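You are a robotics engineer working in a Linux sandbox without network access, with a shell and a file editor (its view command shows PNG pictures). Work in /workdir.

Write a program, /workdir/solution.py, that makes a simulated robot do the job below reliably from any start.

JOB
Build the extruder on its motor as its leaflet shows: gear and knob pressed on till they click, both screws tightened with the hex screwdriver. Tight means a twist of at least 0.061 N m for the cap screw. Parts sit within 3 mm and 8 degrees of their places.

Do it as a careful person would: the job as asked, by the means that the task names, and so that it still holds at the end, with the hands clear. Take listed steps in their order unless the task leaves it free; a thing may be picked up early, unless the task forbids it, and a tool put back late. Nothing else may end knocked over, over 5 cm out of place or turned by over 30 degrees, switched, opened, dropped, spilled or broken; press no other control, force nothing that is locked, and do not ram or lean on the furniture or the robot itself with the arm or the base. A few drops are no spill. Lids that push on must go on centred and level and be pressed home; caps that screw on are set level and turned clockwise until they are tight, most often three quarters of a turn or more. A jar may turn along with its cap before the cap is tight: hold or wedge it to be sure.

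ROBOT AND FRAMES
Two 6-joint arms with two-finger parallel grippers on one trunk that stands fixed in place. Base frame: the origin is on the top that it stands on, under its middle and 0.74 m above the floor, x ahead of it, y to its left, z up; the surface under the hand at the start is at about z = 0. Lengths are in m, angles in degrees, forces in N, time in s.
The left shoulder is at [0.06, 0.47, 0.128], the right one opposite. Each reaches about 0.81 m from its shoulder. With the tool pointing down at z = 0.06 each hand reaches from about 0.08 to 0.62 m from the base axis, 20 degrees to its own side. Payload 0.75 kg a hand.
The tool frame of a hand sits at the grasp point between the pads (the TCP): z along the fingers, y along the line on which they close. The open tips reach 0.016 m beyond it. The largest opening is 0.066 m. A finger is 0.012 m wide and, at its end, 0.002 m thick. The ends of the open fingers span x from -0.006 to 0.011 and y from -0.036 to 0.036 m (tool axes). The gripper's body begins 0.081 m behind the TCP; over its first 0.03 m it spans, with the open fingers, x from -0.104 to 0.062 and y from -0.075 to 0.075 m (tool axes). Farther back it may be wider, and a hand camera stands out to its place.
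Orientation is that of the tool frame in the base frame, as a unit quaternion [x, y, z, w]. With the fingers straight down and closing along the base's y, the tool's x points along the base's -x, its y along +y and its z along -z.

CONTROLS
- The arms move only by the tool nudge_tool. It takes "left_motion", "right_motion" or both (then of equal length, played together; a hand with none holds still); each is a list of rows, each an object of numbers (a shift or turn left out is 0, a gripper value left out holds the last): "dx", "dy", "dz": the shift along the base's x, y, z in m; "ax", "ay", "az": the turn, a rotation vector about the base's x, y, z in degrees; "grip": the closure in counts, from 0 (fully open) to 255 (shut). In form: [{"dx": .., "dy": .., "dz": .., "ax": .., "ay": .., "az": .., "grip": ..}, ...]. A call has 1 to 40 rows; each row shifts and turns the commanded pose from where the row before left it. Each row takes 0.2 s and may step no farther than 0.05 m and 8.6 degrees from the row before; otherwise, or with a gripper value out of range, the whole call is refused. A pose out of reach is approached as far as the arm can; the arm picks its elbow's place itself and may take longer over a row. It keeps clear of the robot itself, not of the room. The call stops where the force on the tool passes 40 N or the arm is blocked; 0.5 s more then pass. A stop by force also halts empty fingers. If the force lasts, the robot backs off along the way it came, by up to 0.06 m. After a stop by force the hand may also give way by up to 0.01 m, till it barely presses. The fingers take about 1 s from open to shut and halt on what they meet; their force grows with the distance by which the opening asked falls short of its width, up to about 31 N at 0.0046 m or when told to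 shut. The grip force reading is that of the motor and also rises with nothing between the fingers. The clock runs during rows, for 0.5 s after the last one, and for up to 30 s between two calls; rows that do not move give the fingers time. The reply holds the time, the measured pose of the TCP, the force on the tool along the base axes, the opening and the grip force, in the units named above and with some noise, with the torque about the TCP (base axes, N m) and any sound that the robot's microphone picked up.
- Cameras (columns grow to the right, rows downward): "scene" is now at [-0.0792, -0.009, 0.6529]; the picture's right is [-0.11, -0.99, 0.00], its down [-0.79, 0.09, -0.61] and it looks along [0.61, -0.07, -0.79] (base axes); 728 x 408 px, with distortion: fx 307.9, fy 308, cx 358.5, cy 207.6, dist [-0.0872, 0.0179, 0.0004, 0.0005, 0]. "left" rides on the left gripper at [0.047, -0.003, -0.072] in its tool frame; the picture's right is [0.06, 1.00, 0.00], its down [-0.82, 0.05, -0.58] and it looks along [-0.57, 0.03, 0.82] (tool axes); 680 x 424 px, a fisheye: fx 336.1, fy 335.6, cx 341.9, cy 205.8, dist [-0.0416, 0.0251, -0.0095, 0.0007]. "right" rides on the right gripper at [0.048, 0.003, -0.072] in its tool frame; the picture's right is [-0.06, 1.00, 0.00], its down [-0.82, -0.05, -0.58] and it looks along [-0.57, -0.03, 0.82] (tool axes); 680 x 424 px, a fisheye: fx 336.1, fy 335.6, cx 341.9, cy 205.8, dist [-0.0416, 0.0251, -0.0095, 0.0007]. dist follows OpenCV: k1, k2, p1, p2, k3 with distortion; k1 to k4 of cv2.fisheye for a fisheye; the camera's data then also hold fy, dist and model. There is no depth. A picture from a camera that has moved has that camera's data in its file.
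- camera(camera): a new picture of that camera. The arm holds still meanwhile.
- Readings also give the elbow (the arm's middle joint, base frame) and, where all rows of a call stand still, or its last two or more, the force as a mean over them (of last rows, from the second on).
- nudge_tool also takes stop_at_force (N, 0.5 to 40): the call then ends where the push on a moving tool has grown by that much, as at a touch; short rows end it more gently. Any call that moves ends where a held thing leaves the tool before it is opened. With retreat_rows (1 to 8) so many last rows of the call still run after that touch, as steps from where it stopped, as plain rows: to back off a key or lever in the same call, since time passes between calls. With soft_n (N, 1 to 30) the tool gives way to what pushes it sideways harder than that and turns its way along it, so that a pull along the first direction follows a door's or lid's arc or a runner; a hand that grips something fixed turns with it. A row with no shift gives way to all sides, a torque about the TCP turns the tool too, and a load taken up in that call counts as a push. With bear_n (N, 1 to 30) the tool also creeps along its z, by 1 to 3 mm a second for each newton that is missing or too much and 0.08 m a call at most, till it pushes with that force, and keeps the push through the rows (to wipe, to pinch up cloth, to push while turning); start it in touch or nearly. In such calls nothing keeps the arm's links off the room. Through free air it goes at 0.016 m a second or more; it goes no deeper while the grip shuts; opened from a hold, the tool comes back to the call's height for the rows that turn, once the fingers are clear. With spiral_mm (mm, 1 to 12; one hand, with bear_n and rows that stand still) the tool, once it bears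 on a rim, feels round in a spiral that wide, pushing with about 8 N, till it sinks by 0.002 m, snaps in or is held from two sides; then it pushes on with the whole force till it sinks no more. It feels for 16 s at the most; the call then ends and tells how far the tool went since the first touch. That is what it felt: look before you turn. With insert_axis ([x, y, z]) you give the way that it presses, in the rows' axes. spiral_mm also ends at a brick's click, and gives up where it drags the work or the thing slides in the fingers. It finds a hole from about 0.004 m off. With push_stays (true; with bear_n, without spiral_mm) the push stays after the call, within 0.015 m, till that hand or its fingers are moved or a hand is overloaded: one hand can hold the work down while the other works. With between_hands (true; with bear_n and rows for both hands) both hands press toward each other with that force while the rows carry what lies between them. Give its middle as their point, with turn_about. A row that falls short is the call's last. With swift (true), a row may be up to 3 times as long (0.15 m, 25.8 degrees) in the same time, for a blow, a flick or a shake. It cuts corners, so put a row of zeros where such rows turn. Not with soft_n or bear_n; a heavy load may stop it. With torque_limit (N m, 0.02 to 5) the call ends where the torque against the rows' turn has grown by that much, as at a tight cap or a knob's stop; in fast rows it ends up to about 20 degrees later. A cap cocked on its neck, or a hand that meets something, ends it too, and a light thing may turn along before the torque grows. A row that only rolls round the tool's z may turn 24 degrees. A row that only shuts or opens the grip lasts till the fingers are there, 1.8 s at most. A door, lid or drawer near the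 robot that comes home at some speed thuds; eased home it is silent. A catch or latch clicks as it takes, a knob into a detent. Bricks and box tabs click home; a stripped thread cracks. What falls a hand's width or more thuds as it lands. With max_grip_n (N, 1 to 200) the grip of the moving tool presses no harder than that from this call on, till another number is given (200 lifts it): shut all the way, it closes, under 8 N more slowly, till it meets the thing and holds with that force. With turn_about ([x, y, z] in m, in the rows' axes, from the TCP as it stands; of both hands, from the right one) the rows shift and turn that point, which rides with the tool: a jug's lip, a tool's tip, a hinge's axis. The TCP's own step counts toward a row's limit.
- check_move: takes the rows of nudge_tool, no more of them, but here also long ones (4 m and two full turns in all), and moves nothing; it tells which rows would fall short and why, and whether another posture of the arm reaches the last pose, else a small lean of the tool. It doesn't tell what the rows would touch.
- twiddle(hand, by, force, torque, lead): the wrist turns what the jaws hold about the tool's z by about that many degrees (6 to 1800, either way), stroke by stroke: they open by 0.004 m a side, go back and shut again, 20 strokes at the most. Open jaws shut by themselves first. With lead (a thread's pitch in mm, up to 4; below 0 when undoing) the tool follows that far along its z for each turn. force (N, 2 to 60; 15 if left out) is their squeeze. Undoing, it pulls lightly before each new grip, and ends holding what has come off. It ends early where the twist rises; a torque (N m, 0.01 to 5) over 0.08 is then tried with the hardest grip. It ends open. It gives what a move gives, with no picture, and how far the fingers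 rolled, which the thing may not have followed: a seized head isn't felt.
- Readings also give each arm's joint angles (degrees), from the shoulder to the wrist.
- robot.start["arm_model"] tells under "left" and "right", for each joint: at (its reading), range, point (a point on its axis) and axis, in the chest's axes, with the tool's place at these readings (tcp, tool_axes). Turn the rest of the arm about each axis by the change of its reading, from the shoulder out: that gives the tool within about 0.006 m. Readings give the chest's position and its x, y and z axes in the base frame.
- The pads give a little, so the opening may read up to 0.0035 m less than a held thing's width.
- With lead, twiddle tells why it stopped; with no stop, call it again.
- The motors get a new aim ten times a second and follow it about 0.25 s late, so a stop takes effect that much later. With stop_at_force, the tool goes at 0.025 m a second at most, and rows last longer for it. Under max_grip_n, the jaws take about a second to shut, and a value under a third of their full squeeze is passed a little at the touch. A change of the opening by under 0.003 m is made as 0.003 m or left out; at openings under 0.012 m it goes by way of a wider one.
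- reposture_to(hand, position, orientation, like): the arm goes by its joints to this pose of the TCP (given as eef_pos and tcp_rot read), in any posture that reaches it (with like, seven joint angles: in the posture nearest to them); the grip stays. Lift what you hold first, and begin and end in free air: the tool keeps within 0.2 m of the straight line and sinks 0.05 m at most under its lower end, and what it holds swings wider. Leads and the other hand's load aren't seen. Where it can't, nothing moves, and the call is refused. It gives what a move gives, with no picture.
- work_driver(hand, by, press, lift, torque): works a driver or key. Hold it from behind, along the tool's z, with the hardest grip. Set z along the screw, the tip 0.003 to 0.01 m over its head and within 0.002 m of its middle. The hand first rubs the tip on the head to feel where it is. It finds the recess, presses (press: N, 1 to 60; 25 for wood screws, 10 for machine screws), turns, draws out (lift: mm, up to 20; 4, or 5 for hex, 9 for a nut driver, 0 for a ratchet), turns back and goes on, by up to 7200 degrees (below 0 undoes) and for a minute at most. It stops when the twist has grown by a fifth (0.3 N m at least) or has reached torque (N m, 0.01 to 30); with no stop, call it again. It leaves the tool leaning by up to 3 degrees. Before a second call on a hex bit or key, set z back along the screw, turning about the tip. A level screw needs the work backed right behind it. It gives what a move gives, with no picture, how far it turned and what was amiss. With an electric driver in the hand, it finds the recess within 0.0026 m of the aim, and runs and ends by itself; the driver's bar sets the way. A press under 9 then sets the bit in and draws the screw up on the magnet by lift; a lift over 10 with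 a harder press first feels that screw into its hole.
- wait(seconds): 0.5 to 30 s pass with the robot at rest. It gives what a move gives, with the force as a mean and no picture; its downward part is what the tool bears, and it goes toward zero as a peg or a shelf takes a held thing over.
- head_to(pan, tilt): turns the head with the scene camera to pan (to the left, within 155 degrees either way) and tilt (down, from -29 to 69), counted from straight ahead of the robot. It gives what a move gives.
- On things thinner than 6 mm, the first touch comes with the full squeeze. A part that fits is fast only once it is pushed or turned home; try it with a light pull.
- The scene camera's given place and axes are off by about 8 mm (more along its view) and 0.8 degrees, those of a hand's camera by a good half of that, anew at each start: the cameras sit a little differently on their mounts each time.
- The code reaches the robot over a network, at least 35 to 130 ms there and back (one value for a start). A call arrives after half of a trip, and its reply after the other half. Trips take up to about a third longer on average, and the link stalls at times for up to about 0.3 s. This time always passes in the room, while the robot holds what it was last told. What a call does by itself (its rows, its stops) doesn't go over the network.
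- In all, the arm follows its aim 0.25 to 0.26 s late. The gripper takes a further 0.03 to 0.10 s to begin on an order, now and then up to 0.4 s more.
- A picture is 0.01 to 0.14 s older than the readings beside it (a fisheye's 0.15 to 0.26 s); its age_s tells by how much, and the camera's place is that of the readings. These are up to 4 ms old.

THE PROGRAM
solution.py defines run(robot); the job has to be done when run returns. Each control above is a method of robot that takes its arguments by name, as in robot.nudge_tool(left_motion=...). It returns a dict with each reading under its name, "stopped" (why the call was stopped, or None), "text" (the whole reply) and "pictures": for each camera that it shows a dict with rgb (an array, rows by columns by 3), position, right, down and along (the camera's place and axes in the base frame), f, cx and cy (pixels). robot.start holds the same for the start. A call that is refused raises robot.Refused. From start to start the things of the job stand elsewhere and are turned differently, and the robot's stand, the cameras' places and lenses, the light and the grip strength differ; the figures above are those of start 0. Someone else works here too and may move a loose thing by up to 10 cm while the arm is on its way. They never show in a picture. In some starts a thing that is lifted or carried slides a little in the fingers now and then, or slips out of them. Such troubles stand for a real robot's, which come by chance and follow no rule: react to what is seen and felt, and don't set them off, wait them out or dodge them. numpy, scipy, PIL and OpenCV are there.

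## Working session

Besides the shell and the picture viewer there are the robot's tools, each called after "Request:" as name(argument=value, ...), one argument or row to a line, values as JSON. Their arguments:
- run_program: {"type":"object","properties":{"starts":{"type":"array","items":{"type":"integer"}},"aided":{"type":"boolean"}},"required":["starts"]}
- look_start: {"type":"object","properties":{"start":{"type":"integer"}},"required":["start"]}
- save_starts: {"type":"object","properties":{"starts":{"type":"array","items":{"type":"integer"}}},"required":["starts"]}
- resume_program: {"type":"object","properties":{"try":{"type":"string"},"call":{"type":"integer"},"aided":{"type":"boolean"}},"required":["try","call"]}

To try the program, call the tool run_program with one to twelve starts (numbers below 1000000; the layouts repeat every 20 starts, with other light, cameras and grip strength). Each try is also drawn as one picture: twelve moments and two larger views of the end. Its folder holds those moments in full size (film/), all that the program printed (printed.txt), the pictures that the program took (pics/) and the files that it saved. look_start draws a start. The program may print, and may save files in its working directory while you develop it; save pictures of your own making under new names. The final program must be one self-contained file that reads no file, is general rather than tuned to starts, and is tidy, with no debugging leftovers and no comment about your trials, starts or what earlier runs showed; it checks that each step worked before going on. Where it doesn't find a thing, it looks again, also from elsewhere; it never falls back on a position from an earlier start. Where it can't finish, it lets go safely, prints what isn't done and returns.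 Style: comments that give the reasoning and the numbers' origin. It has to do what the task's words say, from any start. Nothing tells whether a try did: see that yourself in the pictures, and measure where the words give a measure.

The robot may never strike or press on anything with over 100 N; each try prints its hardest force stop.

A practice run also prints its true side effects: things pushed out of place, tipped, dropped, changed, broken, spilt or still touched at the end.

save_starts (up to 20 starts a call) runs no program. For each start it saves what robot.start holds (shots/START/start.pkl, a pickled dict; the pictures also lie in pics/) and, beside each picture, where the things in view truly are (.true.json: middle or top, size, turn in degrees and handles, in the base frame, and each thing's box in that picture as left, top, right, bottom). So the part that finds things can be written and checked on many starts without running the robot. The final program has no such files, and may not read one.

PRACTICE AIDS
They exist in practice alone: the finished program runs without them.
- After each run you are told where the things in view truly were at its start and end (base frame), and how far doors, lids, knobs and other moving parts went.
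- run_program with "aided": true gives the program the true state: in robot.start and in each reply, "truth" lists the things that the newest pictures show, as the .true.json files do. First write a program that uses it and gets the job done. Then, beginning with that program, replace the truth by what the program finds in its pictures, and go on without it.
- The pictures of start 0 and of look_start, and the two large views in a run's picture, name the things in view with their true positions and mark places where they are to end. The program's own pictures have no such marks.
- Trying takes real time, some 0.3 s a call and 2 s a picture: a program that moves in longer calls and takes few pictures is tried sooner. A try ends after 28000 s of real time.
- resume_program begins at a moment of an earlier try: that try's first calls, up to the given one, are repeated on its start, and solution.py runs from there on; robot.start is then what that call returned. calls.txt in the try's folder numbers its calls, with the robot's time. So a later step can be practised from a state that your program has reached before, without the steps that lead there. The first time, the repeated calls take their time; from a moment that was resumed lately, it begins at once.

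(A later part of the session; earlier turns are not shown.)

```bash
cd /workdir; cat src/80_build*; cat dev/wrap.py
```

```text
# ---------------------------------------------------------------------------------------------
# The job
# ---------------------------------------------------------------------------------------------

DEEP, SHALLOW, SIDE = 89.0, 119.0, 85.0      # where the hands pinch the driver's handle, from its tip
RECESS, PITCH, TRAVEL = 2.4, 0.68, 4.2      # how deep the bit sinks into a head, the thread's pitch, a screw's way down
# The wrist's stroke: five faces of the hexagon and its backlash, so that the bit fits again after turning back.
FIRST_ROLL, LAST_ROLL = -145.0, 163.0
TIGHT = 0.14      # N m: the 0.061 asked for, the wrist's friction of 0.02, and a margin for the reading's noise


class Builder(Handler):
    # Pressing and lining up

    def reach_for(self, point, yaws, width, depth=0.0):
        """Brings the best suited hand over that point. Gives the arm and its fingertips' pose in the motor's frame."""
        cost, arm, tips = cheapest((self.awkward(arm, raised(self.motor.at @ tips, 4), width) + (lean / 13) ** 2, arm, tips)
                                   for arm, yaw, lean in product(self.arms, yaws, (0, 12, -12, 24, -24))
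                                   for tips in [hand_pose(point, yaw, lean) @ pose((0, 0, depth))])
        if cost == np.inf:
            raise Setback('neither hand can get at the motor')
        self.travel(arm, arm.tips, raised(self.motor.at @ tips, 45))
        return arm, tips

    def press(self, part):
        """Pushes on the part's top with the fingertips either side of the shaft, till it clicks."""
        arm, tips = self.reach_for((0, 0, part.seat[2, 3] + part.shape.corners[:, 2].max()), range(0, 360, 15), 11.5)
        for force in (22, 26, 30):
            arm.open_to(OPEN)
            self.observe(arm, self.marks() + [part])
            note('before press', twist_of(part.local))
            arm.open_to(11.5)
            arm.settle(arm.tips, raised(self.motor.at @ tips, 22), 0.8)
            arm.heard.clear()
            self.lower(arm, arm.tips, (self.motor.at @ tips)[2, 3] + 1)
            arm.read(self.robot.nudge_tool(**{arm.hand + '_motion': [{}] * 8}, bear_n=force, insert_axis=[0, 0, -1]))
            note('pressed', force, twist_of(inverse(self.motor.at @ tips) @ arm.tips.at), arm.force, arm.heard)
            arm.back_off(45)
            self.jostle()
            if any(word in sound for sound in map(str, arm.heard) for word in ('snap', 'click')):
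                part.put(part.base, part.seat, part.play)
                return
        raise Setback(f'the {part.name} does not click')

    def squeeze(self, parts, point, yaw, width, good):
        """Shuts the fingers on the parts, centred on where they belong, till they are seen to lie well."""
        arm, tips = self.reach_for(point, (yaw, yaw + 180), width + 30, 5)
        arm.open_to(min(width + 30, OPEN))
        for count in range(4):
            seen = self.observe(arm, self.marks())
            note('squeeze?', [twist_of(p.local)[[0, 1, 5]] for p in parts], [p.name for p in seen])
            if count and good():
                return
            arm.move(arm.tips, raised(self.motor.at @ tips, 20))
            arm.settle(arm.tips, raised(self.motor.at @ tips, 17), 1.0)
            arm.move(arm.tips, self.motor.at @ tips, 4)
            arm.settle(arm.tips, self.motor.at @ tips, 0.45, 5)
            arm.open_to(width - 2.5)
            note('squeezed', arm.width, twist_of(inverse(self.motor.at @ tips) @ arm.tips.at))
            arm.open_to(min(width + 30, OPEN))
            arm.rise(45)
            for part in parts:
                part.put(part.base, part.seat, part.play)
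        raise Setback(f'the {parts[-1].name} does not stay straight')

    def straighten_lever(self, within):
        good = lambda: abs(yaw_of(self.lever.local) - yaw_of(self.lever.seat)) < within
        if not good():
            self.squeeze([self.lever], moved(self.lever.seat, (0, 59, 10)), 90, 11.9, good)

    def square_up(self):
        """Body and cover are equally wide, so one squeeze across both lines up their screw holes, which
        are 0.75 mm wider all round than the screws."""
        holes = np.array([(-HOLE, HOLE, 0), (-HOLE, -HOLE, 0)])
        parts = [self.body, self.cover]
        self.squeeze(parts, (-14, 0, WALL - 3), 0, 58.8, lambda: max(length((moved(part.local, holes) - holes)[:, :2]).max() for part in parts) < 0.8)

    # The screwdriver

    @staticmethod
    def axial(arm, height):
        """A hold on two flats of the driver's handle that has its shank on the wrist's axis."""
        return Hold(0.0, arm, hand_pose((0, 0, height), 90, 0) @ arm.tips.local, TIPS[2, 3], 23.7)

    @staticmethod
    def sideways(arm):
        """Holds low on the handle, with the camera on top, which leave the rest to a hand from above."""
        return [Hold(0.0, arm, hand_pose((0, 0, SIDE), 90, lean) @ pose((0, 0, 12)), 12.0, 23.7) for lean in (-71, -75)]

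    def working(self, hold, screw):
        """The cost of working on the screw with this hold, and the driver's pose on it."""
        away = screw.at[:3, 3] - SHOULDERS[hold.arm.hand]
        at = upright(*moved(screw.at, (0, 0, 35)), np.degrees(np.arctan2(away[1], away[0])) - yaw_of(hold.tips @ DOWN))
        return strain(hold.arm.hand, at @ hold.tips @ inverse(TIPS)), at

    def hand_over(self, side, upper):
        """Passes the driver between these two holds, low over a free spot. The hand at the side comes
        first and stands still; the upper one does the lining up, and leaves first."""
        driver, down = self.driver, upper.arm.load is not None
        beside = cKDTree(moved(side.tips, hand_points(side.width + 14)))
        gap = lambda tips: min(beside.query(moved(raised(tips, z), hand_points(upper.width + 14)))[0].min() for z in (0, 10, 20))
        options = []
        for tips in [upper.tips] if down else sorted((turned @ upper.tips for turned in driver.turns()), key=gap)[-2:]:
            for spot, height, yaw in product(FREE_SPOTS, (20, 60, 100), range(0, 360, 20)):
                at = upright(*spot, height, yaw)
                # Each wrist keeps to its own side of the driver.
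                if -(at @ side.tips)[1, 2] * np.sign(SHOULDERS[side.arm.hand][1]) > 0.5:
                    options.append((strain(side.arm.hand, at @ side.tips @ inverse(TIPS)) + strain(upper.arm.hand, at @ tips @ inverse(TIPS)), at, tips))
        cost, at, tips = cheapest((self.awkward(side.arm, at @ side.tips, OPEN, [driver]) + self.awkward(upper.arm, at @ tips, OPEN, [driver], 80), at, tips)
                                  for _, at, tips in sorted(options, key=lambda option: option[0])[:200])
        if cost == np.inf:
            raise Setback('there is no room to pass the driver from hand to hand')
        note('MEET', cost, gap(tips), twist_of(at), yaw_of(at @ side.tips @ DOWN), yaw_of(at @ tips @ DOWN))
        self.travel(side.arm, side.arm.tips, at @ side.tips)
        side.arm.tool.loosen((1.5, 1.5, 1.5, 2, 2, 2))      # the arm wasn't measured in postures like this one
        if down:
            goal = lambda height: raised(side.arm.tips.at @ inverse(side.tips), height)
            side.arm.open_to(OPEN)
            self.travel(upper.arm, driver, goal(SIDE + 25), alone=False)
            for height in (45, 0, 0):
                self.observe(upper.arm, [])
                upper.arm.move(driver, goal(height + 5))
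                upper.arm.settle(driver, goal(height), 1.2)
                if driver not in self.observe(side.arm, [driver]) and height == 0:
                    raise Setback('the driver is not between the fingers')
            self.grasp(driver, side)
            upper.arm.rise(70)
        else:
            self.observe(side.arm, [])
            self.take(driver, upper._replace(tips=tips))
            upper.arm.rise(SIDE)
            upper.arm.grip.loosen((0, 0, 3, 0, 0, 0))      # from above, the handle's height is hard to judge
        self.park(upper.arm)

    def off_axis(self, arm):
        """How far the driver's tip lies from the axis about which the wrist turns it."""
        return length((inverse(arm.tool.at) @ self.driver.at)[:2, 3])

    def wield(self, screw):
        """Gets the driver straight into a hand that can work on the screw. If that hand can't reach
        the holder, the other one hands it over."""
        driver, arm = self.driver, self.carrier(self.driver)
        if arm and self.off_axis(arm) < 3 and self.working(self.present_hold(arm), screw)[0] < np.inf:
            return arm
        self.stow()
        self.find(driver)
        holds = [self.axial(arm, DEEP) for arm in self.arms]
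        direct = self.taking(driver, [hold._replace(cost=self.working(hold, screw)[0]) for hold in holds], driver.at)
        note('WIELD', direct.cost, direct.arm.hand)
        if direct.cost < np.inf:
            return self.take(driver, direct)
        cost, upper = cheapest((self.working(hold, screw)[0], hold) for hold in (self.axial(arm, SHALLOW) for arm in self.arms))
        if cost == np.inf:
            raise Unfinished('the screw is out of reach for the driver')
        helper = next(arm for arm in self.arms if arm is not upper.arm)
        self.take(driver, self.taking(driver, self.sideways(helper), driver.at))
        self.hand_over(self.present_hold(helper), upper)
        return upper.arm

    def stow(self):
        """Stands the driver in its holder again."""
        arm = self.carrier(self.driver)
        if arm and self.putting(self.driver, self.present_hold(arm))[0] == np.inf:
            helper = next(other for other in self.arms if other is not arm)
            side = self.taking(self.driver, self.sideways(helper), self.holder.at @ self.driver.seat)
            self.hand_over(side, self.present_hold(arm))
            arm = helper
        if arm:
            self.insert(arm)

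    def tighten(self, screw):
        """Drives the screw stroke by stroke: the wrist turns back with the bit clear of the head, sets it
        in and turns it as far as it can. So the bit can be lined up by sight for each stroke."""
        arm, driver, misses = self.wield(screw), self.driver, 0
        self.travel(arm, driver, raised(self.working(self.present_hold(arm), screw)[1], 25))
        arm.anchor()
        arm.roll(FIRST_ROLL - arm.command[5])
        self.observe(arm, self.marks() + [screw])
        datum = self.touch_cover(arm, screw)
        for _ in range(40):
            arm.grip.loosen((0.2, 0.03, 0.2, 0.1, 1.0, 0.1))
            if driver not in self.observe(arm, self.marks() + [screw]) or self.off_axis(arm) > 5:
                raise Setback('the driver has turned in the fingers')
            self.learn_height(arm, datum)
            aside = 0.7 * arm.tool.at[:3, :2] @ PROBES[misses % len(PROBES)]
            arm.settle(driver, upright(*moved(screw.at, (0, 0, 36.8)) + aside, yaw_of(driver.at)), 0.45, 5)
            # A command 8 mm below the head presses with some 10 N.
            arm.sink(driver, self.bit_from(screw)[2] + 8)
            before = screw.local[2, 3]
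            tight = self.drive(arm, screw)
            misses += screw.local[2, 3] == before
            note('stroke', _, 'miss', misses, 'axis', self.off_axis(arm), 'bit', self.bit_from(screw), 'z', screw.local[2, 3] - PLATE)
            arm.rise(15 + 25 * tight, 5)
            if tight:
                return
            arm.roll(FIRST_ROLL - arm.command[5])
        raise Setback('the screw does not get tight')

    def touch_cover(self, arm, screw):
        """Sets the bit on the cover beside the screw. Gives the reading of the tool's height at which
        the bit would be on the table."""
        spot = moved(self.motor.at, (-HOLE, 0.5 * screw.seat[1, 3], LID + 8))
        arm.move(self.driver, upright(*spot + (0, 0, 10), yaw_of(self.driver.at)))
        arm.settle(self.driver, upright(*spot, yaw_of(self.driver.at)), 2.0)
        arm.sink(self.driver, 16)
        datum = tool_at(arm.hand, arm.joints)[2, 3] - LID
        note('  touched', self.driver.at[2, 3] - LID, arm.force)
        arm.grip.loosen((0, 0, 3, 0, 0, 0))
        self.learn_height(arm, datum)
        arm.rise(23, 5)
        return datum

    def learn_height(self, arm, datum):
        """The joints tell the bit's height to 0.2 mm, far better than the camera that looks down along it."""
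        at = inverse(self.motor.at) @ self.driver.at
        at[2, 3] = tool_at(arm.hand, arm.joints)[2, 3] - datum
        self.world.learn(self.driver, self.motor, Fit(at, information=np.diag([0, 0, 0.2 ** -2, 0, 0, 0])), 0.0)

    def bit_from(self, screw):
        """Where the driver's tip is from the middle of the screw's head."""
        return self.driver.at[:3, 3] - moved(screw.at, (0, 0, 35))

    def feel_for_recess(self, arm, screw):
        """Turns the bit on the head and keeps it over the middle, till it has dropped in."""
        shifted = np.zeros(2)
        while self.bit_from(screw)[2] > -0.55 * RECESS:
            if arm.command[5] > LAST_ROLL - 40 or length(self.bit_from(screw)[:2]) > 3.2:
                return False
            shift = np.clip(shifted - 0.6 * self.bit_from(screw)[:2], -2, 2) - shifted
            arm.send([arm.command + arm.sideways(self.driver, shift) + (0, 0, 0, 0, 0, 20)], torque_limit=0.08)
            shifted += shift
            note('  feel', self.bit_from(screw), arm.torque)
        return length(self.bit_from(screw)[:2]) < 3.2

    def drive(self, arm, screw):
        """One stroke, from the bit's landing on the head to the end of the wrist's range. Gives whether
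        the screw is tight."""
        start, sunk, tight = arm.joints[5], 0.0, False
        try:
            if not self.feel_for_recess(arm, screw):
                return False
            start, sunk = arm.joints[5], self.bit_from(screw)[2] + RECESS
            # With the wrist's axis over the screw, a driver that has turned between the pads comes straight again.
            axis = moved(arm.tool.at, (0, 0, (inverse(arm.tool.at) @ self.driver.at)[2, 3])) - screw.at[:3, 3]
            note('  in at', start, self.bit_from(screw), 'axis', axis[:2])
            if length(axis[:2]) > 1.5:
                arm.send([arm.command + arm.sideways(self.driver, -0.7 * axis[:2])])
            arm.roll(LAST_ROLL - arm.command[5], 12, torque_limit=0.06)
        except Setback as stop:
            if 'torque' not in str(stop):
                raise
            # The twist grows by 0.0065 N m a degree once the head is down.
            while not tight and arm.command[5] < LAST_ROLL:
                arm.roll(5, 2.6)
                tight = arm.torque > TIGHT - 0.03 and arm.mean_torque() > TIGHT
                note('  twist', arm.joints[5], arm.torque, tight)
            # It would hold the bit fast in the recess.
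            arm.roll(-4)
        height = screw.local[2, 3] + sunk / 2 - PITCH * (arm.joints[5] - start) / 360
        screw.put(self.motor, pose((*screw.seat[:2, 3], np.clip(height, PLATE - TRAVEL - 0.5, PLATE))), (0.15, 0.15, 0.4, 0.2, 0.2, 0))
        if tight and self.driver.at[2, 3] + RECESS > PLATE + 35 - TRAVEL / 2:
            raise Setback('the screw binds before its head is down')
        return tight

    # The whole

    def steps(self):
        """In the leaflet's order. The spring, the bearing and the cover only fit if the lever lies straight."""
        steps = [('find the motor', self.survey)]
        put = lambda part: [(f'put in the {part.name}', partial(self.install, part))]
        straight = lambda within: [('straighten the lever', partial(self.straighten_lever, within))]
        press = lambda part: [(f'press the {part.name} on', partial(self.press, part))]
        steps += put(self.body) + put(self.bush) + put(self.lever) + straight(2.2) + put(self.spring) + straight(2.2)
        steps += put(self.gear) + press(self.gear) + straight(2.2) + put(self.bearing) + straight(2.2) + put(self.cover)
        steps += [('line up the screw holes', self.square_up)] + put(self.screws[0]) + put(self.screws[1])
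        steps += [('tighten a screw', partial(self.tighten, screw)) for screw in self.screws] + [('put the driver back', self.stow)]
        return steps + put(self.knob) + press(self.knob) + straight(4.5)

    def recover(self):
        """Gets the hands up and clear, the higher one first."""
        for arm in sorted(self.arms, key=lambda arm: -arm.chain.at[2, 3]):
            if arm.tips.at[2, 3] < 240:
                arm.rise(60)

    def attempt(self, name, step):
        for count in range(8):
            try:
                if count:
                    self.recover()
                return step()
            except (Setback, self.robot.Refused) as setback:
                print(f'Trying again to {name}: {setback}')
                note('SETBACK', name, setback)
        raise Unfinished(f'could not {name}')

    def withdraw(self):
        """Puts down what the hands hold, and parks them."""
        for arm in self.arms:
            for step in (self.stow if arm.load is self.driver else None, partial(self.set_down, arm)):
                with suppress(Setback, self.robot.Refused):
                    if step and arm.load:
                        step()
        for arm in self.arms:
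            with suppress(Setback, self.robot.Refused):
                self.park(arm)


def run(robot):
    builder = Builder(robot)
    steps = builder.steps()
    try:
        while steps:
            builder.attempt(*steps[0])
            steps.pop(0)
        print('The extruder is built.')
    except Unfinished as reason:
        print(f'Giving up: {reason}. Not done: {", ".join(name for name, _ in steps)}.')
    builder.withdraw()


# ---- development wrapper ----
import pickle, sys, time, traceback
np.set_printoptions(precision=2, suppress=True, linewidth=200)
LOG, SHOTS, CLOCK = [], [], [0.0, 0, 0]
def note(*a):
    LOG.append(f'[{CLOCK[1]:3d} t{CLOCK[0]:.0f} p{CLOCK[2]}] ' + ' '.join(f'{x:.2f}' if isinstance(x, float) else str(x) for x in a))
class Rec:
    def __init__(s, robot): s.r, s.log = robot, []; s.start = robot.start; s.Refused = robot.Refused; s.truth = robot.start.get('truth')
    def __getstate__(s): return {}
    def __getattr__(s, n):
        if n.startswith('__'): raise AttributeError(n)
        def f(**kw):
            CLOCK[1] += 1; r = getattr(s.r, n)(**kw); CLOCK[0] = r.get('time', CLOCK[0]); CLOCK[2] += n == 'camera'
            s.log.append((n, kw, {k: v for k, v in r.items() if k != 'pictures'}))
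            if r.get('truth'): s.truth = r['truth']
            extra = [l for l in r.get('text', '').split('\n') if not l.startswith(('stops so far', 'time', 'left', 'right', 'chest', 'head')) and l]
            if n != 'camera' and (extra or r.get('stopped')): note('  !', n, r.get('stopped'), '|', ' / '.join(extra)[:500])
            return r
        return f
_search = Cell.search
def search(self, view, thing, paint=None, screens=()):
    before = inverse(view.camera.at) @ thing.at
    t = time.process_time(); fit = _search(self, view, thing, paint, screens)
    d = pose(rotation=thing.at[:3, :3]); off = twist_of(d @ inverse(before) @ fit.at @ inverse(d))
    note('   see', thing.name, fit.score, fit.count, 'm', float(fit.match), off, f'{time.process_time() - t:.1f}s')
    free = np.packbits(view.free)
    if SHOTS and np.array_equal(SHOTS[-1]['free'], free): free = SHOTS[-1]['free']
    SHOTS.append(dict(pic=CLOCK[2], name=thing.name, fit=fit.at, score=fit.score, count=fit.count, before=before, camera=view.camera.at,
                      free=free, all={t.name: inverse(view.camera.at) @ t.at for t in self.things if t.known}, scene=not view.fisheye,
                      tips=[inverse(view.camera.at) @ at for _, at in screens], held=[a.load.name for a in self.arms if a.load]))
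    return fit
Cell.search = search
CHECKS, STEP = {}, [0]
def checkpoint(cell, name):
    fr = cell.world.frames; ix = lambda f: None if f is None else fr.index(f)
    keep = ('local', 'joints', 'known', 'seated', 'merit', 'tight')
    CHECKS[name] = pickle.dumps(dict(call=CLOCK[1], step=STEP[0], cov=cell.world.cov, frames=[(ix(f.parent), {k: v for k, v in f.__dict__.items() if k in keep}) for f in fr],
        arms=[({k: getattr(a, k) for k in ('joints', 'width', 'force', 'command', 'lead', 'way', 'moves', 'held')}, ix(a.load)) for a in cell.arms],
        obstacles=None if cell.distances is None else np.packbits(cell.distances < 0),
        start={k: v if k != 'pictures' else {c: dict(p, rgb=np.zeros((8, 8, 3), np.uint8)) for c, p in v.items()} for k, v in cell.robot.start.items() if k != 'truth'}))
    note('CHECKPOINT', name)
def restore(robot):
    import base64, zlib
    st = pickle.loads(zlib.decompress(base64.b64decode(STATE))); robot.start = st['start']; CLOCK[1] = st['call']; STEP[0] = st['step']
    cell = Builder(robot); fr = cell.world.frames; cell.world.cov = st['cov']
    for f, (p, d) in zip(fr, st['frames']): f.parent = None if p is None else fr[p]; f.__dict__.update(d)
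    for a, (d, l) in zip(cell.arms, st['arms']): a.__dict__.update(d); a.load = None if l is None else fr[l]
    if st['obstacles'] is not None:
        m = np.unpackbits(st['obstacles'])[:CELLS[..., 0].size * len(LEVELS)].reshape(*CELLS.shape[:2], -1)
        sp = lambda mask: CELL * cv2.distanceTransform(np.uint8(mask), cv2.DIST_L2, 5)
        cell.distances = np.stack([sp(m[..., i] == 0) - sp(m[..., i] > 0) for i in range(len(LEVELS))], -1)
    return cell
STATE, LAST, HOOK, PRE = None, 99, None, None
def run(robot):
    robot = Rec(robot); t0 = time.process_time()
    try:
        builder = restore(robot) if STATE and robot.start['time'] > 1 else Builder(robot)
        steps = builder.steps()
        if PRE and CLOCK[1]: PRE(builder)
        if HOOK: return HOOK(builder)
        try:
            while STEP[0] < min(len(steps), LAST + 1):
                checkpoint(builder, str(STEP[0])); note('STEP', STEP[0], steps[STEP[0]][0])
                builder.attempt(*steps[STEP[0]]); STEP[0] += 1
            print('Built.')
        except Unfinished as reason:
            print(f'Giving up at step {STEP[0]}: {reason}.'); note('UNFINISHED', reason)
        builder.withdraw()
    except Exception:
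        note(traceback.format_exc()); print(traceback.format_exc()[-700:])
    finally:
        print(f'sim {CLOCK[0]:.0f} s, {CLOCK[1]} calls, {CLOCK[2]} pictures, cpu {time.process_time() - t0:.0f} s')
        open('log.txt', 'w').write('\n'.join(LOG) + '\n'); pickle.dump((robot.log, SHOTS), open('log.pkl', 'wb')); pickle.dump(CHECKS, open('checks.pkl', 'wb'))
```

```bash
cd /workdir; cat dev/held.py dev/off.py dev/ed.py dev/lg.sh dev/res.py; ls runs | tail -30
```

```text
# re-runs measure_load on recorded pictures: held.py part run [run...]
from show import *
class R: pass
def fresh():
    r=R(); r.start=pickle.load(open('../shots/0/start.pkl','rb')); return Builder(r)
def sequences(run,name):
    P,S=shots(run); seqs=[]; last=-9
    for s in S:
        if s['name']==name and name in s['held'] and s['tips'] and s['pic']!=last:
            if not seqs or any(last<t['pic']<s['pic'] and name not in t['held'] for t in S): seqs.append([])
            seqs[-1].append(s); last=s['pic']
    return P,seqs
def replay(P,seq,name,step=None,ims=None,every=None):
    b=fresh(); arm=b.arms[0]; part=b.screws[0] if name=='screw' else getattr(b,name)
    s=seq[0]; local=inverse(s['tips'][0])@s['before']
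    depth,width={'screw':(4.5,7.7),'driver':(12,23.7)}.get(name) or (part.holds[0][1],part.holds[0][3])
    pinch=pose((0,0,-depth))
    arm.grip.put(arm.tips,pinch,(0.6,0.25,0.5,0.5,1.2,0.5)); part.put(arm.grip,inverse(pinch)@local,np.zeros(6))
    arm.load,arm.held,part.merit,part.known=part,width,np.inf,True
    arm.camera.put(None,s['camera'],np.zeros(6)); arm.tips.put(arm.camera,s['tips'][0],(.3,.3,.4,.2,.2,.2))
    for i,s in enumerate(seq[:every]):
        arm.camera.local=s['camera']; v=view_of(P,s); v.camera=arm.camera
        if not s['tips'] : continue
        # the recorded mask is the lens only; that is what measure_load uses
        for t in b.things:
            if t is not part:
                t.known=t.name in s['all'] and t.name!=name
                if t.known: t.put(None,s['camera']@s['all'][t.name],np.zeros(6))
        if i: arm.grip.loosen((0.3,0.05,0.3,0.1,0.7,0.1))
        t0=time.process_time(); ok=(step or b.measure_load.__func__)(b,v,arm)
        print(f"  p{s['pic']} {ok} merit {part.merit:.2f} grip",twist_of(arm.grip.local),f'{time.process_time()-t0:.1f}s')
        if ims is not None:
            at=inverse(s['camera'])@part.at
            ims.append(label(draw(v,[(part.shape,at)],k=1 if name=='driver' else 2,size=300 if name=='driver' else 130,centre=v.project(moved(at,part.shape.middle))),s['pic']))
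if __name__=='__main__':
    VERBOSE[0]=1; ims=[]
    for run in sys.argv[2:]:
        run,_,n=run.partition(':')
        P,seqs=sequences(run,sys.argv[1])
        for seq in seqs: print(run); replay(P,seq,sys.argv[1],ims=ims,every=int(n or 3))
    grid(ims,min(len(ims),6))
from lib import *
import base64, zlib
src=open('/workdir/dev/wrap.py').read()
CLOCK,STEP=[0,0,0],[0]
exec(src[src.index('def restore'):src.index('STATE, LAST')])
class Fake:
    class Refused(Exception): pass
def load(run,step):
    global STATE
    C=pickle.load(open(f'/workdir/runs/{run}/checks.pkl','rb')); STATE=base64.b64encode(zlib.compress(C[str(step)]))
    return restore(Fake())
def shots(run): return pickle.load(open(f'/workdir/runs/{run}/log.pkl','rb'))[1]
def place(b,run,part,pic):
    s=[s for s in shots(run) if s['pic']==pic and s['name']==part.name][-1]
    part.put(None,s['camera']@s['fit'],np.zeros(6)); part.known=True
def sub(p,a,b):
    p='/workdir/src/'+[f for f in __import__('os').listdir('/workdir/src') if f.startswith(p)][0]
    s=open(p).read(); assert s.count(a)==1,(p,s.count(a),a); open(p,'w').write(s.replace(a,b))
def cut(p,a,z,b):
    """replace from a up to (not including) z"""
    p='/workdir/src/'+[f for f in __import__('os').listdir('/workdir/src') if f.startswith(p)][0]
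    s=open(p).read(); assert s.count(a)==1,(p,s.count(a),a); i=s.index(a); j=s.index(z,i+1) if z else len(s); open(p,'w').write(s[:i]+b+s[j:])
#!/bin/bash
# compact log: no per-fit lines
grep -v '  see \|  fingers\|stops so far: [0-9]*, the hardest at [0-9]* N$\|CHECKPOINT\|   ends' /workdir/runs/$1/log.txt | sed 's/  */ /g; s/\[ /[/g' | sed -E "s/^\[[0-9]+ t[0-9]+ (p[0-9]+)\]/\1/; s/(\.[0-9])[0-9]/\1/g" | cut -c1-${2:-150}
import pickle,sys,base64,zlib
C=pickle.load(open(f'/workdir/runs/{sys.argv[1]}/checks.pkl','rb'))
if len(sys.argv)<3: print({k:pickle.loads(v)['call'] for k,v in C.items()})
else:
    open('/workdir/dev/state.py','w').write(f"STATE = {base64.b64encode(zlib.compress(C[sys.argv[2]]))!r}\n"); print('call',pickle.loads(C[sys.argv[2]])['call'])
020_start0
020_start3
020_start5
020_start6
021_start6
022_start6
023_start6
024_start6
025_start6
026_start6
027_start6
028_start6
029_start6
030_start6
031_start6
032_start6
033_start20
033_start21
033_start22
033_start23
033_start25
033_start27
033_start29
033_start30
033_start31
033_start34
033_start37
033_start44
034_start20
034_start25
```

```bash
cd /workdir; cat dev/show.py dev/lib.py | head -90; cat dev/st.py; python3 dev/st.py 033
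```

```text
from lib import *
SH=dict(motor=MOTOR,body=BODY,bush=BUSH,lever=LEVER,spring=SPRING,gear=GEAR,bearing=BEARING,cover=COVER,screw=SCREW,knob=KNOB,driver=DRIVER,holder=HOLDER)
def shots(run):
    log,S=pickle.load(open(f'/workdir/runs/{run}/log.pkl','rb')); return runpics(run),S
def view_of(P,s):
    v=View(loadpic(P[s['pic']-1])); v.free=np.unpackbits(s['free'])[:v.free.size].reshape(v.free.shape); return v
if __name__=='__main__':
    P,S=shots(sys.argv[1]); ims=[]
    for a in sys.argv[2:]:
        n,name,k=(a.split(':')+['',''])[:3]; k=int(k or 2); ss=[s for s in S if s['pic']==int(n)]
        if not ss: ims.append(label(draw(View(loadpic(P[int(n)-1])),[],k=k,size=360//k,centre=(340,170)),a)); continue
        last={s['name']:s for s in ss}; v=view_of(P,ss[0]); m=[s for s in last.values() if s['name']==name] or ss[-1:]
        c=v.project(moved(m[0]['fit'],SH[m[0]['name']].middle))
        ims.append(label(draw(v,[(SH[s['name']],s['fit']) for s in m+[s for s in last.values() if s is not m[0]]],k=k,size=360//k,centre=np.clip(c,0,v.size)),f"{n} {m[0]['name']} {m[0]['score']:.2f}"))
    grid(ims,min(len(ims),3))
import glob, json, pickle, sys, os, time
for f in sorted(glob.glob('/workdir/src/*.py')):
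    exec(compile(open(f).read(), f, 'exec'))
np.set_printoptions(precision=2, suppress=True, linewidth=180)
def loadpic(path):
    path = path.replace('.png', '')
    d = json.load(open(path + '.json')); d['rgb'] = cv2.imread(path + '.png')[..., ::-1].copy(); return d
def runpics(run): return [f for f in sorted(glob.glob(f'/workdir/runs/{run}/pics/*.png'), key=lambda f: int(os.path.basename(f).split('_')[0])) if not os.path.basename(f).startswith('000')]
def draw(v, items, k=3, size=None, gain=1.3, centre=None, others=()):
    pts = [v.outline(s, at, [o for o in list(items) + list(others) if o[1] is not at])[1] for s, at in items]
    allp = np.concatenate(pts) if pts else np.zeros((0, 2))
    c = centre if centre is not None else ((allp.min(0) + allp.max(0)) / 2 if len(allp) else v.centre)
    size = size or 480 // k
    o = np.round(np.array(c) - size / 2).astype(int)
    im = cv2.copyMakeBorder(v.rgb, 400, 400, 400, 400, cv2.BORDER_CONSTANT)[o[1] + 400:o[1] + 400 + size, o[0] + 400:o[0] + 400 + size]
    im = cv2.resize((255 * (im / 255.) ** (1 / gain)).astype(np.uint8), None, fx=k, fy=k, interpolation=cv2.INTER_CUBIC)
    for p, col in zip(pts, [(0, 255, 0), (255, 0, 255), (0, 255, 255), (255, 255, 0), (255, 128, 0)] * 4):
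        for q in p: cv2.circle(im, tuple(np.round(((q - o + 0.5) * k - 0.5) * 16).astype(int)), 14, col, -1, cv2.LINE_AA, 4)
    return np.ascontiguousarray(im[::-1, ::-1, ::-1] if v.fisheye else im[..., ::-1])
def label(im, s): cv2.putText(im, str(s), (4, 16), 0, 0.5, (0, 255, 255), 1, cv2.LINE_AA); return im
def grid(ims, cols, out='/workdir/dev/a.png'):
    ims = list(ims)
    while len(ims) % cols: ims.append(np.zeros_like(ims[0]))
    cv2.imwrite(out, np.vstack([np.hstack(ims[i:i + cols]) for i in range(0, len(ims), cols)]))
def pri(*s): return np.diag(1/np.square(np.array(s,float)))
VERBOSE=[0]
def note(*a):
    if VERBOSE[0]: print('   ',*(f'{x:.2f}' if isinstance(x,float) else x for x in a))
import sys,glob,re
rows={}
for d in sorted(glob.glob(f'/workdir/runs/{sys.argv[1]}_start*'),key=lambda d:int(d.split('start')[-1])):
    step=None; c={}
    try: L=open(d+'/log.txt').read().split('\n')
    except: continue
    for l in L:
        m=re.search(r'STEP (\d+)',l)
        if m: step=int(m.group(1)); c[step]=[0,0]
        if 'lowered' in l or '] stroke' in l or 'pressed' in l or 'squeezed' in l: c[step][0]+=1
        if 'SETBACK' in l: c[step][1]+=1
    print(d.split('start')[-1].ljust(4),' '.join((f"{c[s][0]}"+'!'*min(c[s][1],3) if s in c else '-').ljust(4) for s in (1,2,3,5,7,8,10,12,13,14,15,16,17,18,19,20)), re.findall(r't(\d+)',L[-2])[0])
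print('     body bush levr sprg gear prs  bear covr sqr  scr  scr  tigh tigh stow knob prs')
20   1    1    1    2    1    1    1    1    1    1    1    12!!! 11!!! 1    1    1    1911
21   1    1    1    1    2    1    1    1    1    1    1    8    8    1    1    1    1699
22   1    1    1!   0!!! -    -    -    -    -    -    -    -    -    -    -    -    461
23   1    1    1    15!! 1    1    1    1    1    1    14!!! 11!  8!   1    1    1    2326
25   1    1    1    1    1    1    1    1    1    1    1    7    45!  1    2    1    2676
27   1!!  1!!  1    1    1    0!!! -    -    -    -    -    -    -    -    -    -    881
29   1    1    1    1!!! -    -    -    -    -    -    -    -    -    -    -    -    446
30   1    1    1!   1    0!!! -    -    -    -    -    -    -    -    -    -    -    732
31   1    1    1    1!   1    1    1    1    1    1    14!! 12   8    1    1    1    2188
34   1    1!   4    1    1    1    1    1    1    1    14!! 11!  7    1    1    1    1651
37   1    1    1    1    1    1    1    1    1    1    9    8    9    1    1    1    1638
44   1!   40!!! 1    1    1    1    1    0!!! -    -    -    -    -    -    -    -    1716
     body bush levr sprg gear prs  bear covr sqr  scr  scr  tigh tigh stow knob prs
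```

```bash
cd /workdir; for r in runs/033_*; do echo "$r: $(grep -h 'SETBACK' $r/log.txt | sed -E 's/^\[[^]]*\] SETBACK //' | cut -c1-90 | uniq -c | tr -s ' ' | tr '\n' ';' | cut -c1-520)"; done; grep -h -i "slip\|left the\|thud" runs/033_*/log.txt | grep '!' | cut -c1-220 | head
```

```text
runs/033_start20:  6 tighten a screw the driver has turned in the fingers; 1 tighten a screw the screw binds before its head is down;
runs/033_start21: 
runs/033_start22:  1 put in the lever the lever slipped out of the fingers; 8 put in the spring the fingers cannot get at the spring;
runs/033_start23:  1 put in the spring the spring has turned in the fingers; 1 put in the spring the spring does not go in; 5 put in the screw the screw has turned in the fingers; 1 tighten a screw the driver has turned in the fingers; 1 tighten a screw the screw binds before its head is down;
runs/033_start25:  1 tighten a screw the screw does not get tight;
runs/033_start27:  2 put in the body the body is not where it was; 1 put in the bush the bush has turned too far in the fingers; 1 put in the bush the fingers shut to 23.5 mm on the bush; 8 press the gear on stopped in row 7 (right hand): the force on the tool passed its limit at;
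runs/033_start29:  1 put in the spring the spring is not in its place; 7 put in the spring the fingers cannot get at the spring;
runs/033_start30:  1 put in the lever the lever has turned in the fingers; 1 put in the gear the gear slipped out of the fingers; 1 put in the gear the fingers shut to 30.8 mm on the gear; 2 put in the gear the fingers shut to 30.6 mm on the gear; 1 put in the gear the gear is not where it was; 1 put in the gear the fingers shut to 30.4 mm on the gear; 2 put in the gear the fingers shut to 30.6 mm on the gear;
runs/033_start31:  1 put in the spring the spring is not where it was; 1 put in the screw the screw does not go in; 1 put in the screw the screw has turned in the fingers;
runs/033_start34:  1 put in the bush the bush is not where it was; 1 put in the screw the screw does not go in; 1 put in the screw the screw has turned in the fingers; 1 tighten a screw the driver has turned in the fingers;
runs/033_start37: 
runs/033_start44:  1 put in the body the body is not where it was; 3 put in the bush the bush does not go in; 1 put in the bush the bush is not in its place; 3 put in the bush the fingers cannot get at the bush; 1 put in the cover stopped in row 15 (left hand): the force on the tool passed its limit at ; 1 put in the cover stopped in row 6 (left hand): the force on the tool passed its limit at 4; 1 put in the cover stopped in row 5 (left hand): the force on the tool passed its limit at 4; 3 put in the cover stopped in row 6 (left ha
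[186 t314 p34]   ! nudge_tool stopped in row 4 (right hand): the held thing left the tool; the commanded pose is now the measured one | stopped in row 4 (right hand): the held thing left the tool; the commanded pose is n
[298 t477 p60]   ! nudge_tool stopped in row 5 (right hand): the held thing left the tool; the commanded pose is now the measured one | stopped in row 5 (right hand): the held thing left the tool; the commanded pose is n
```

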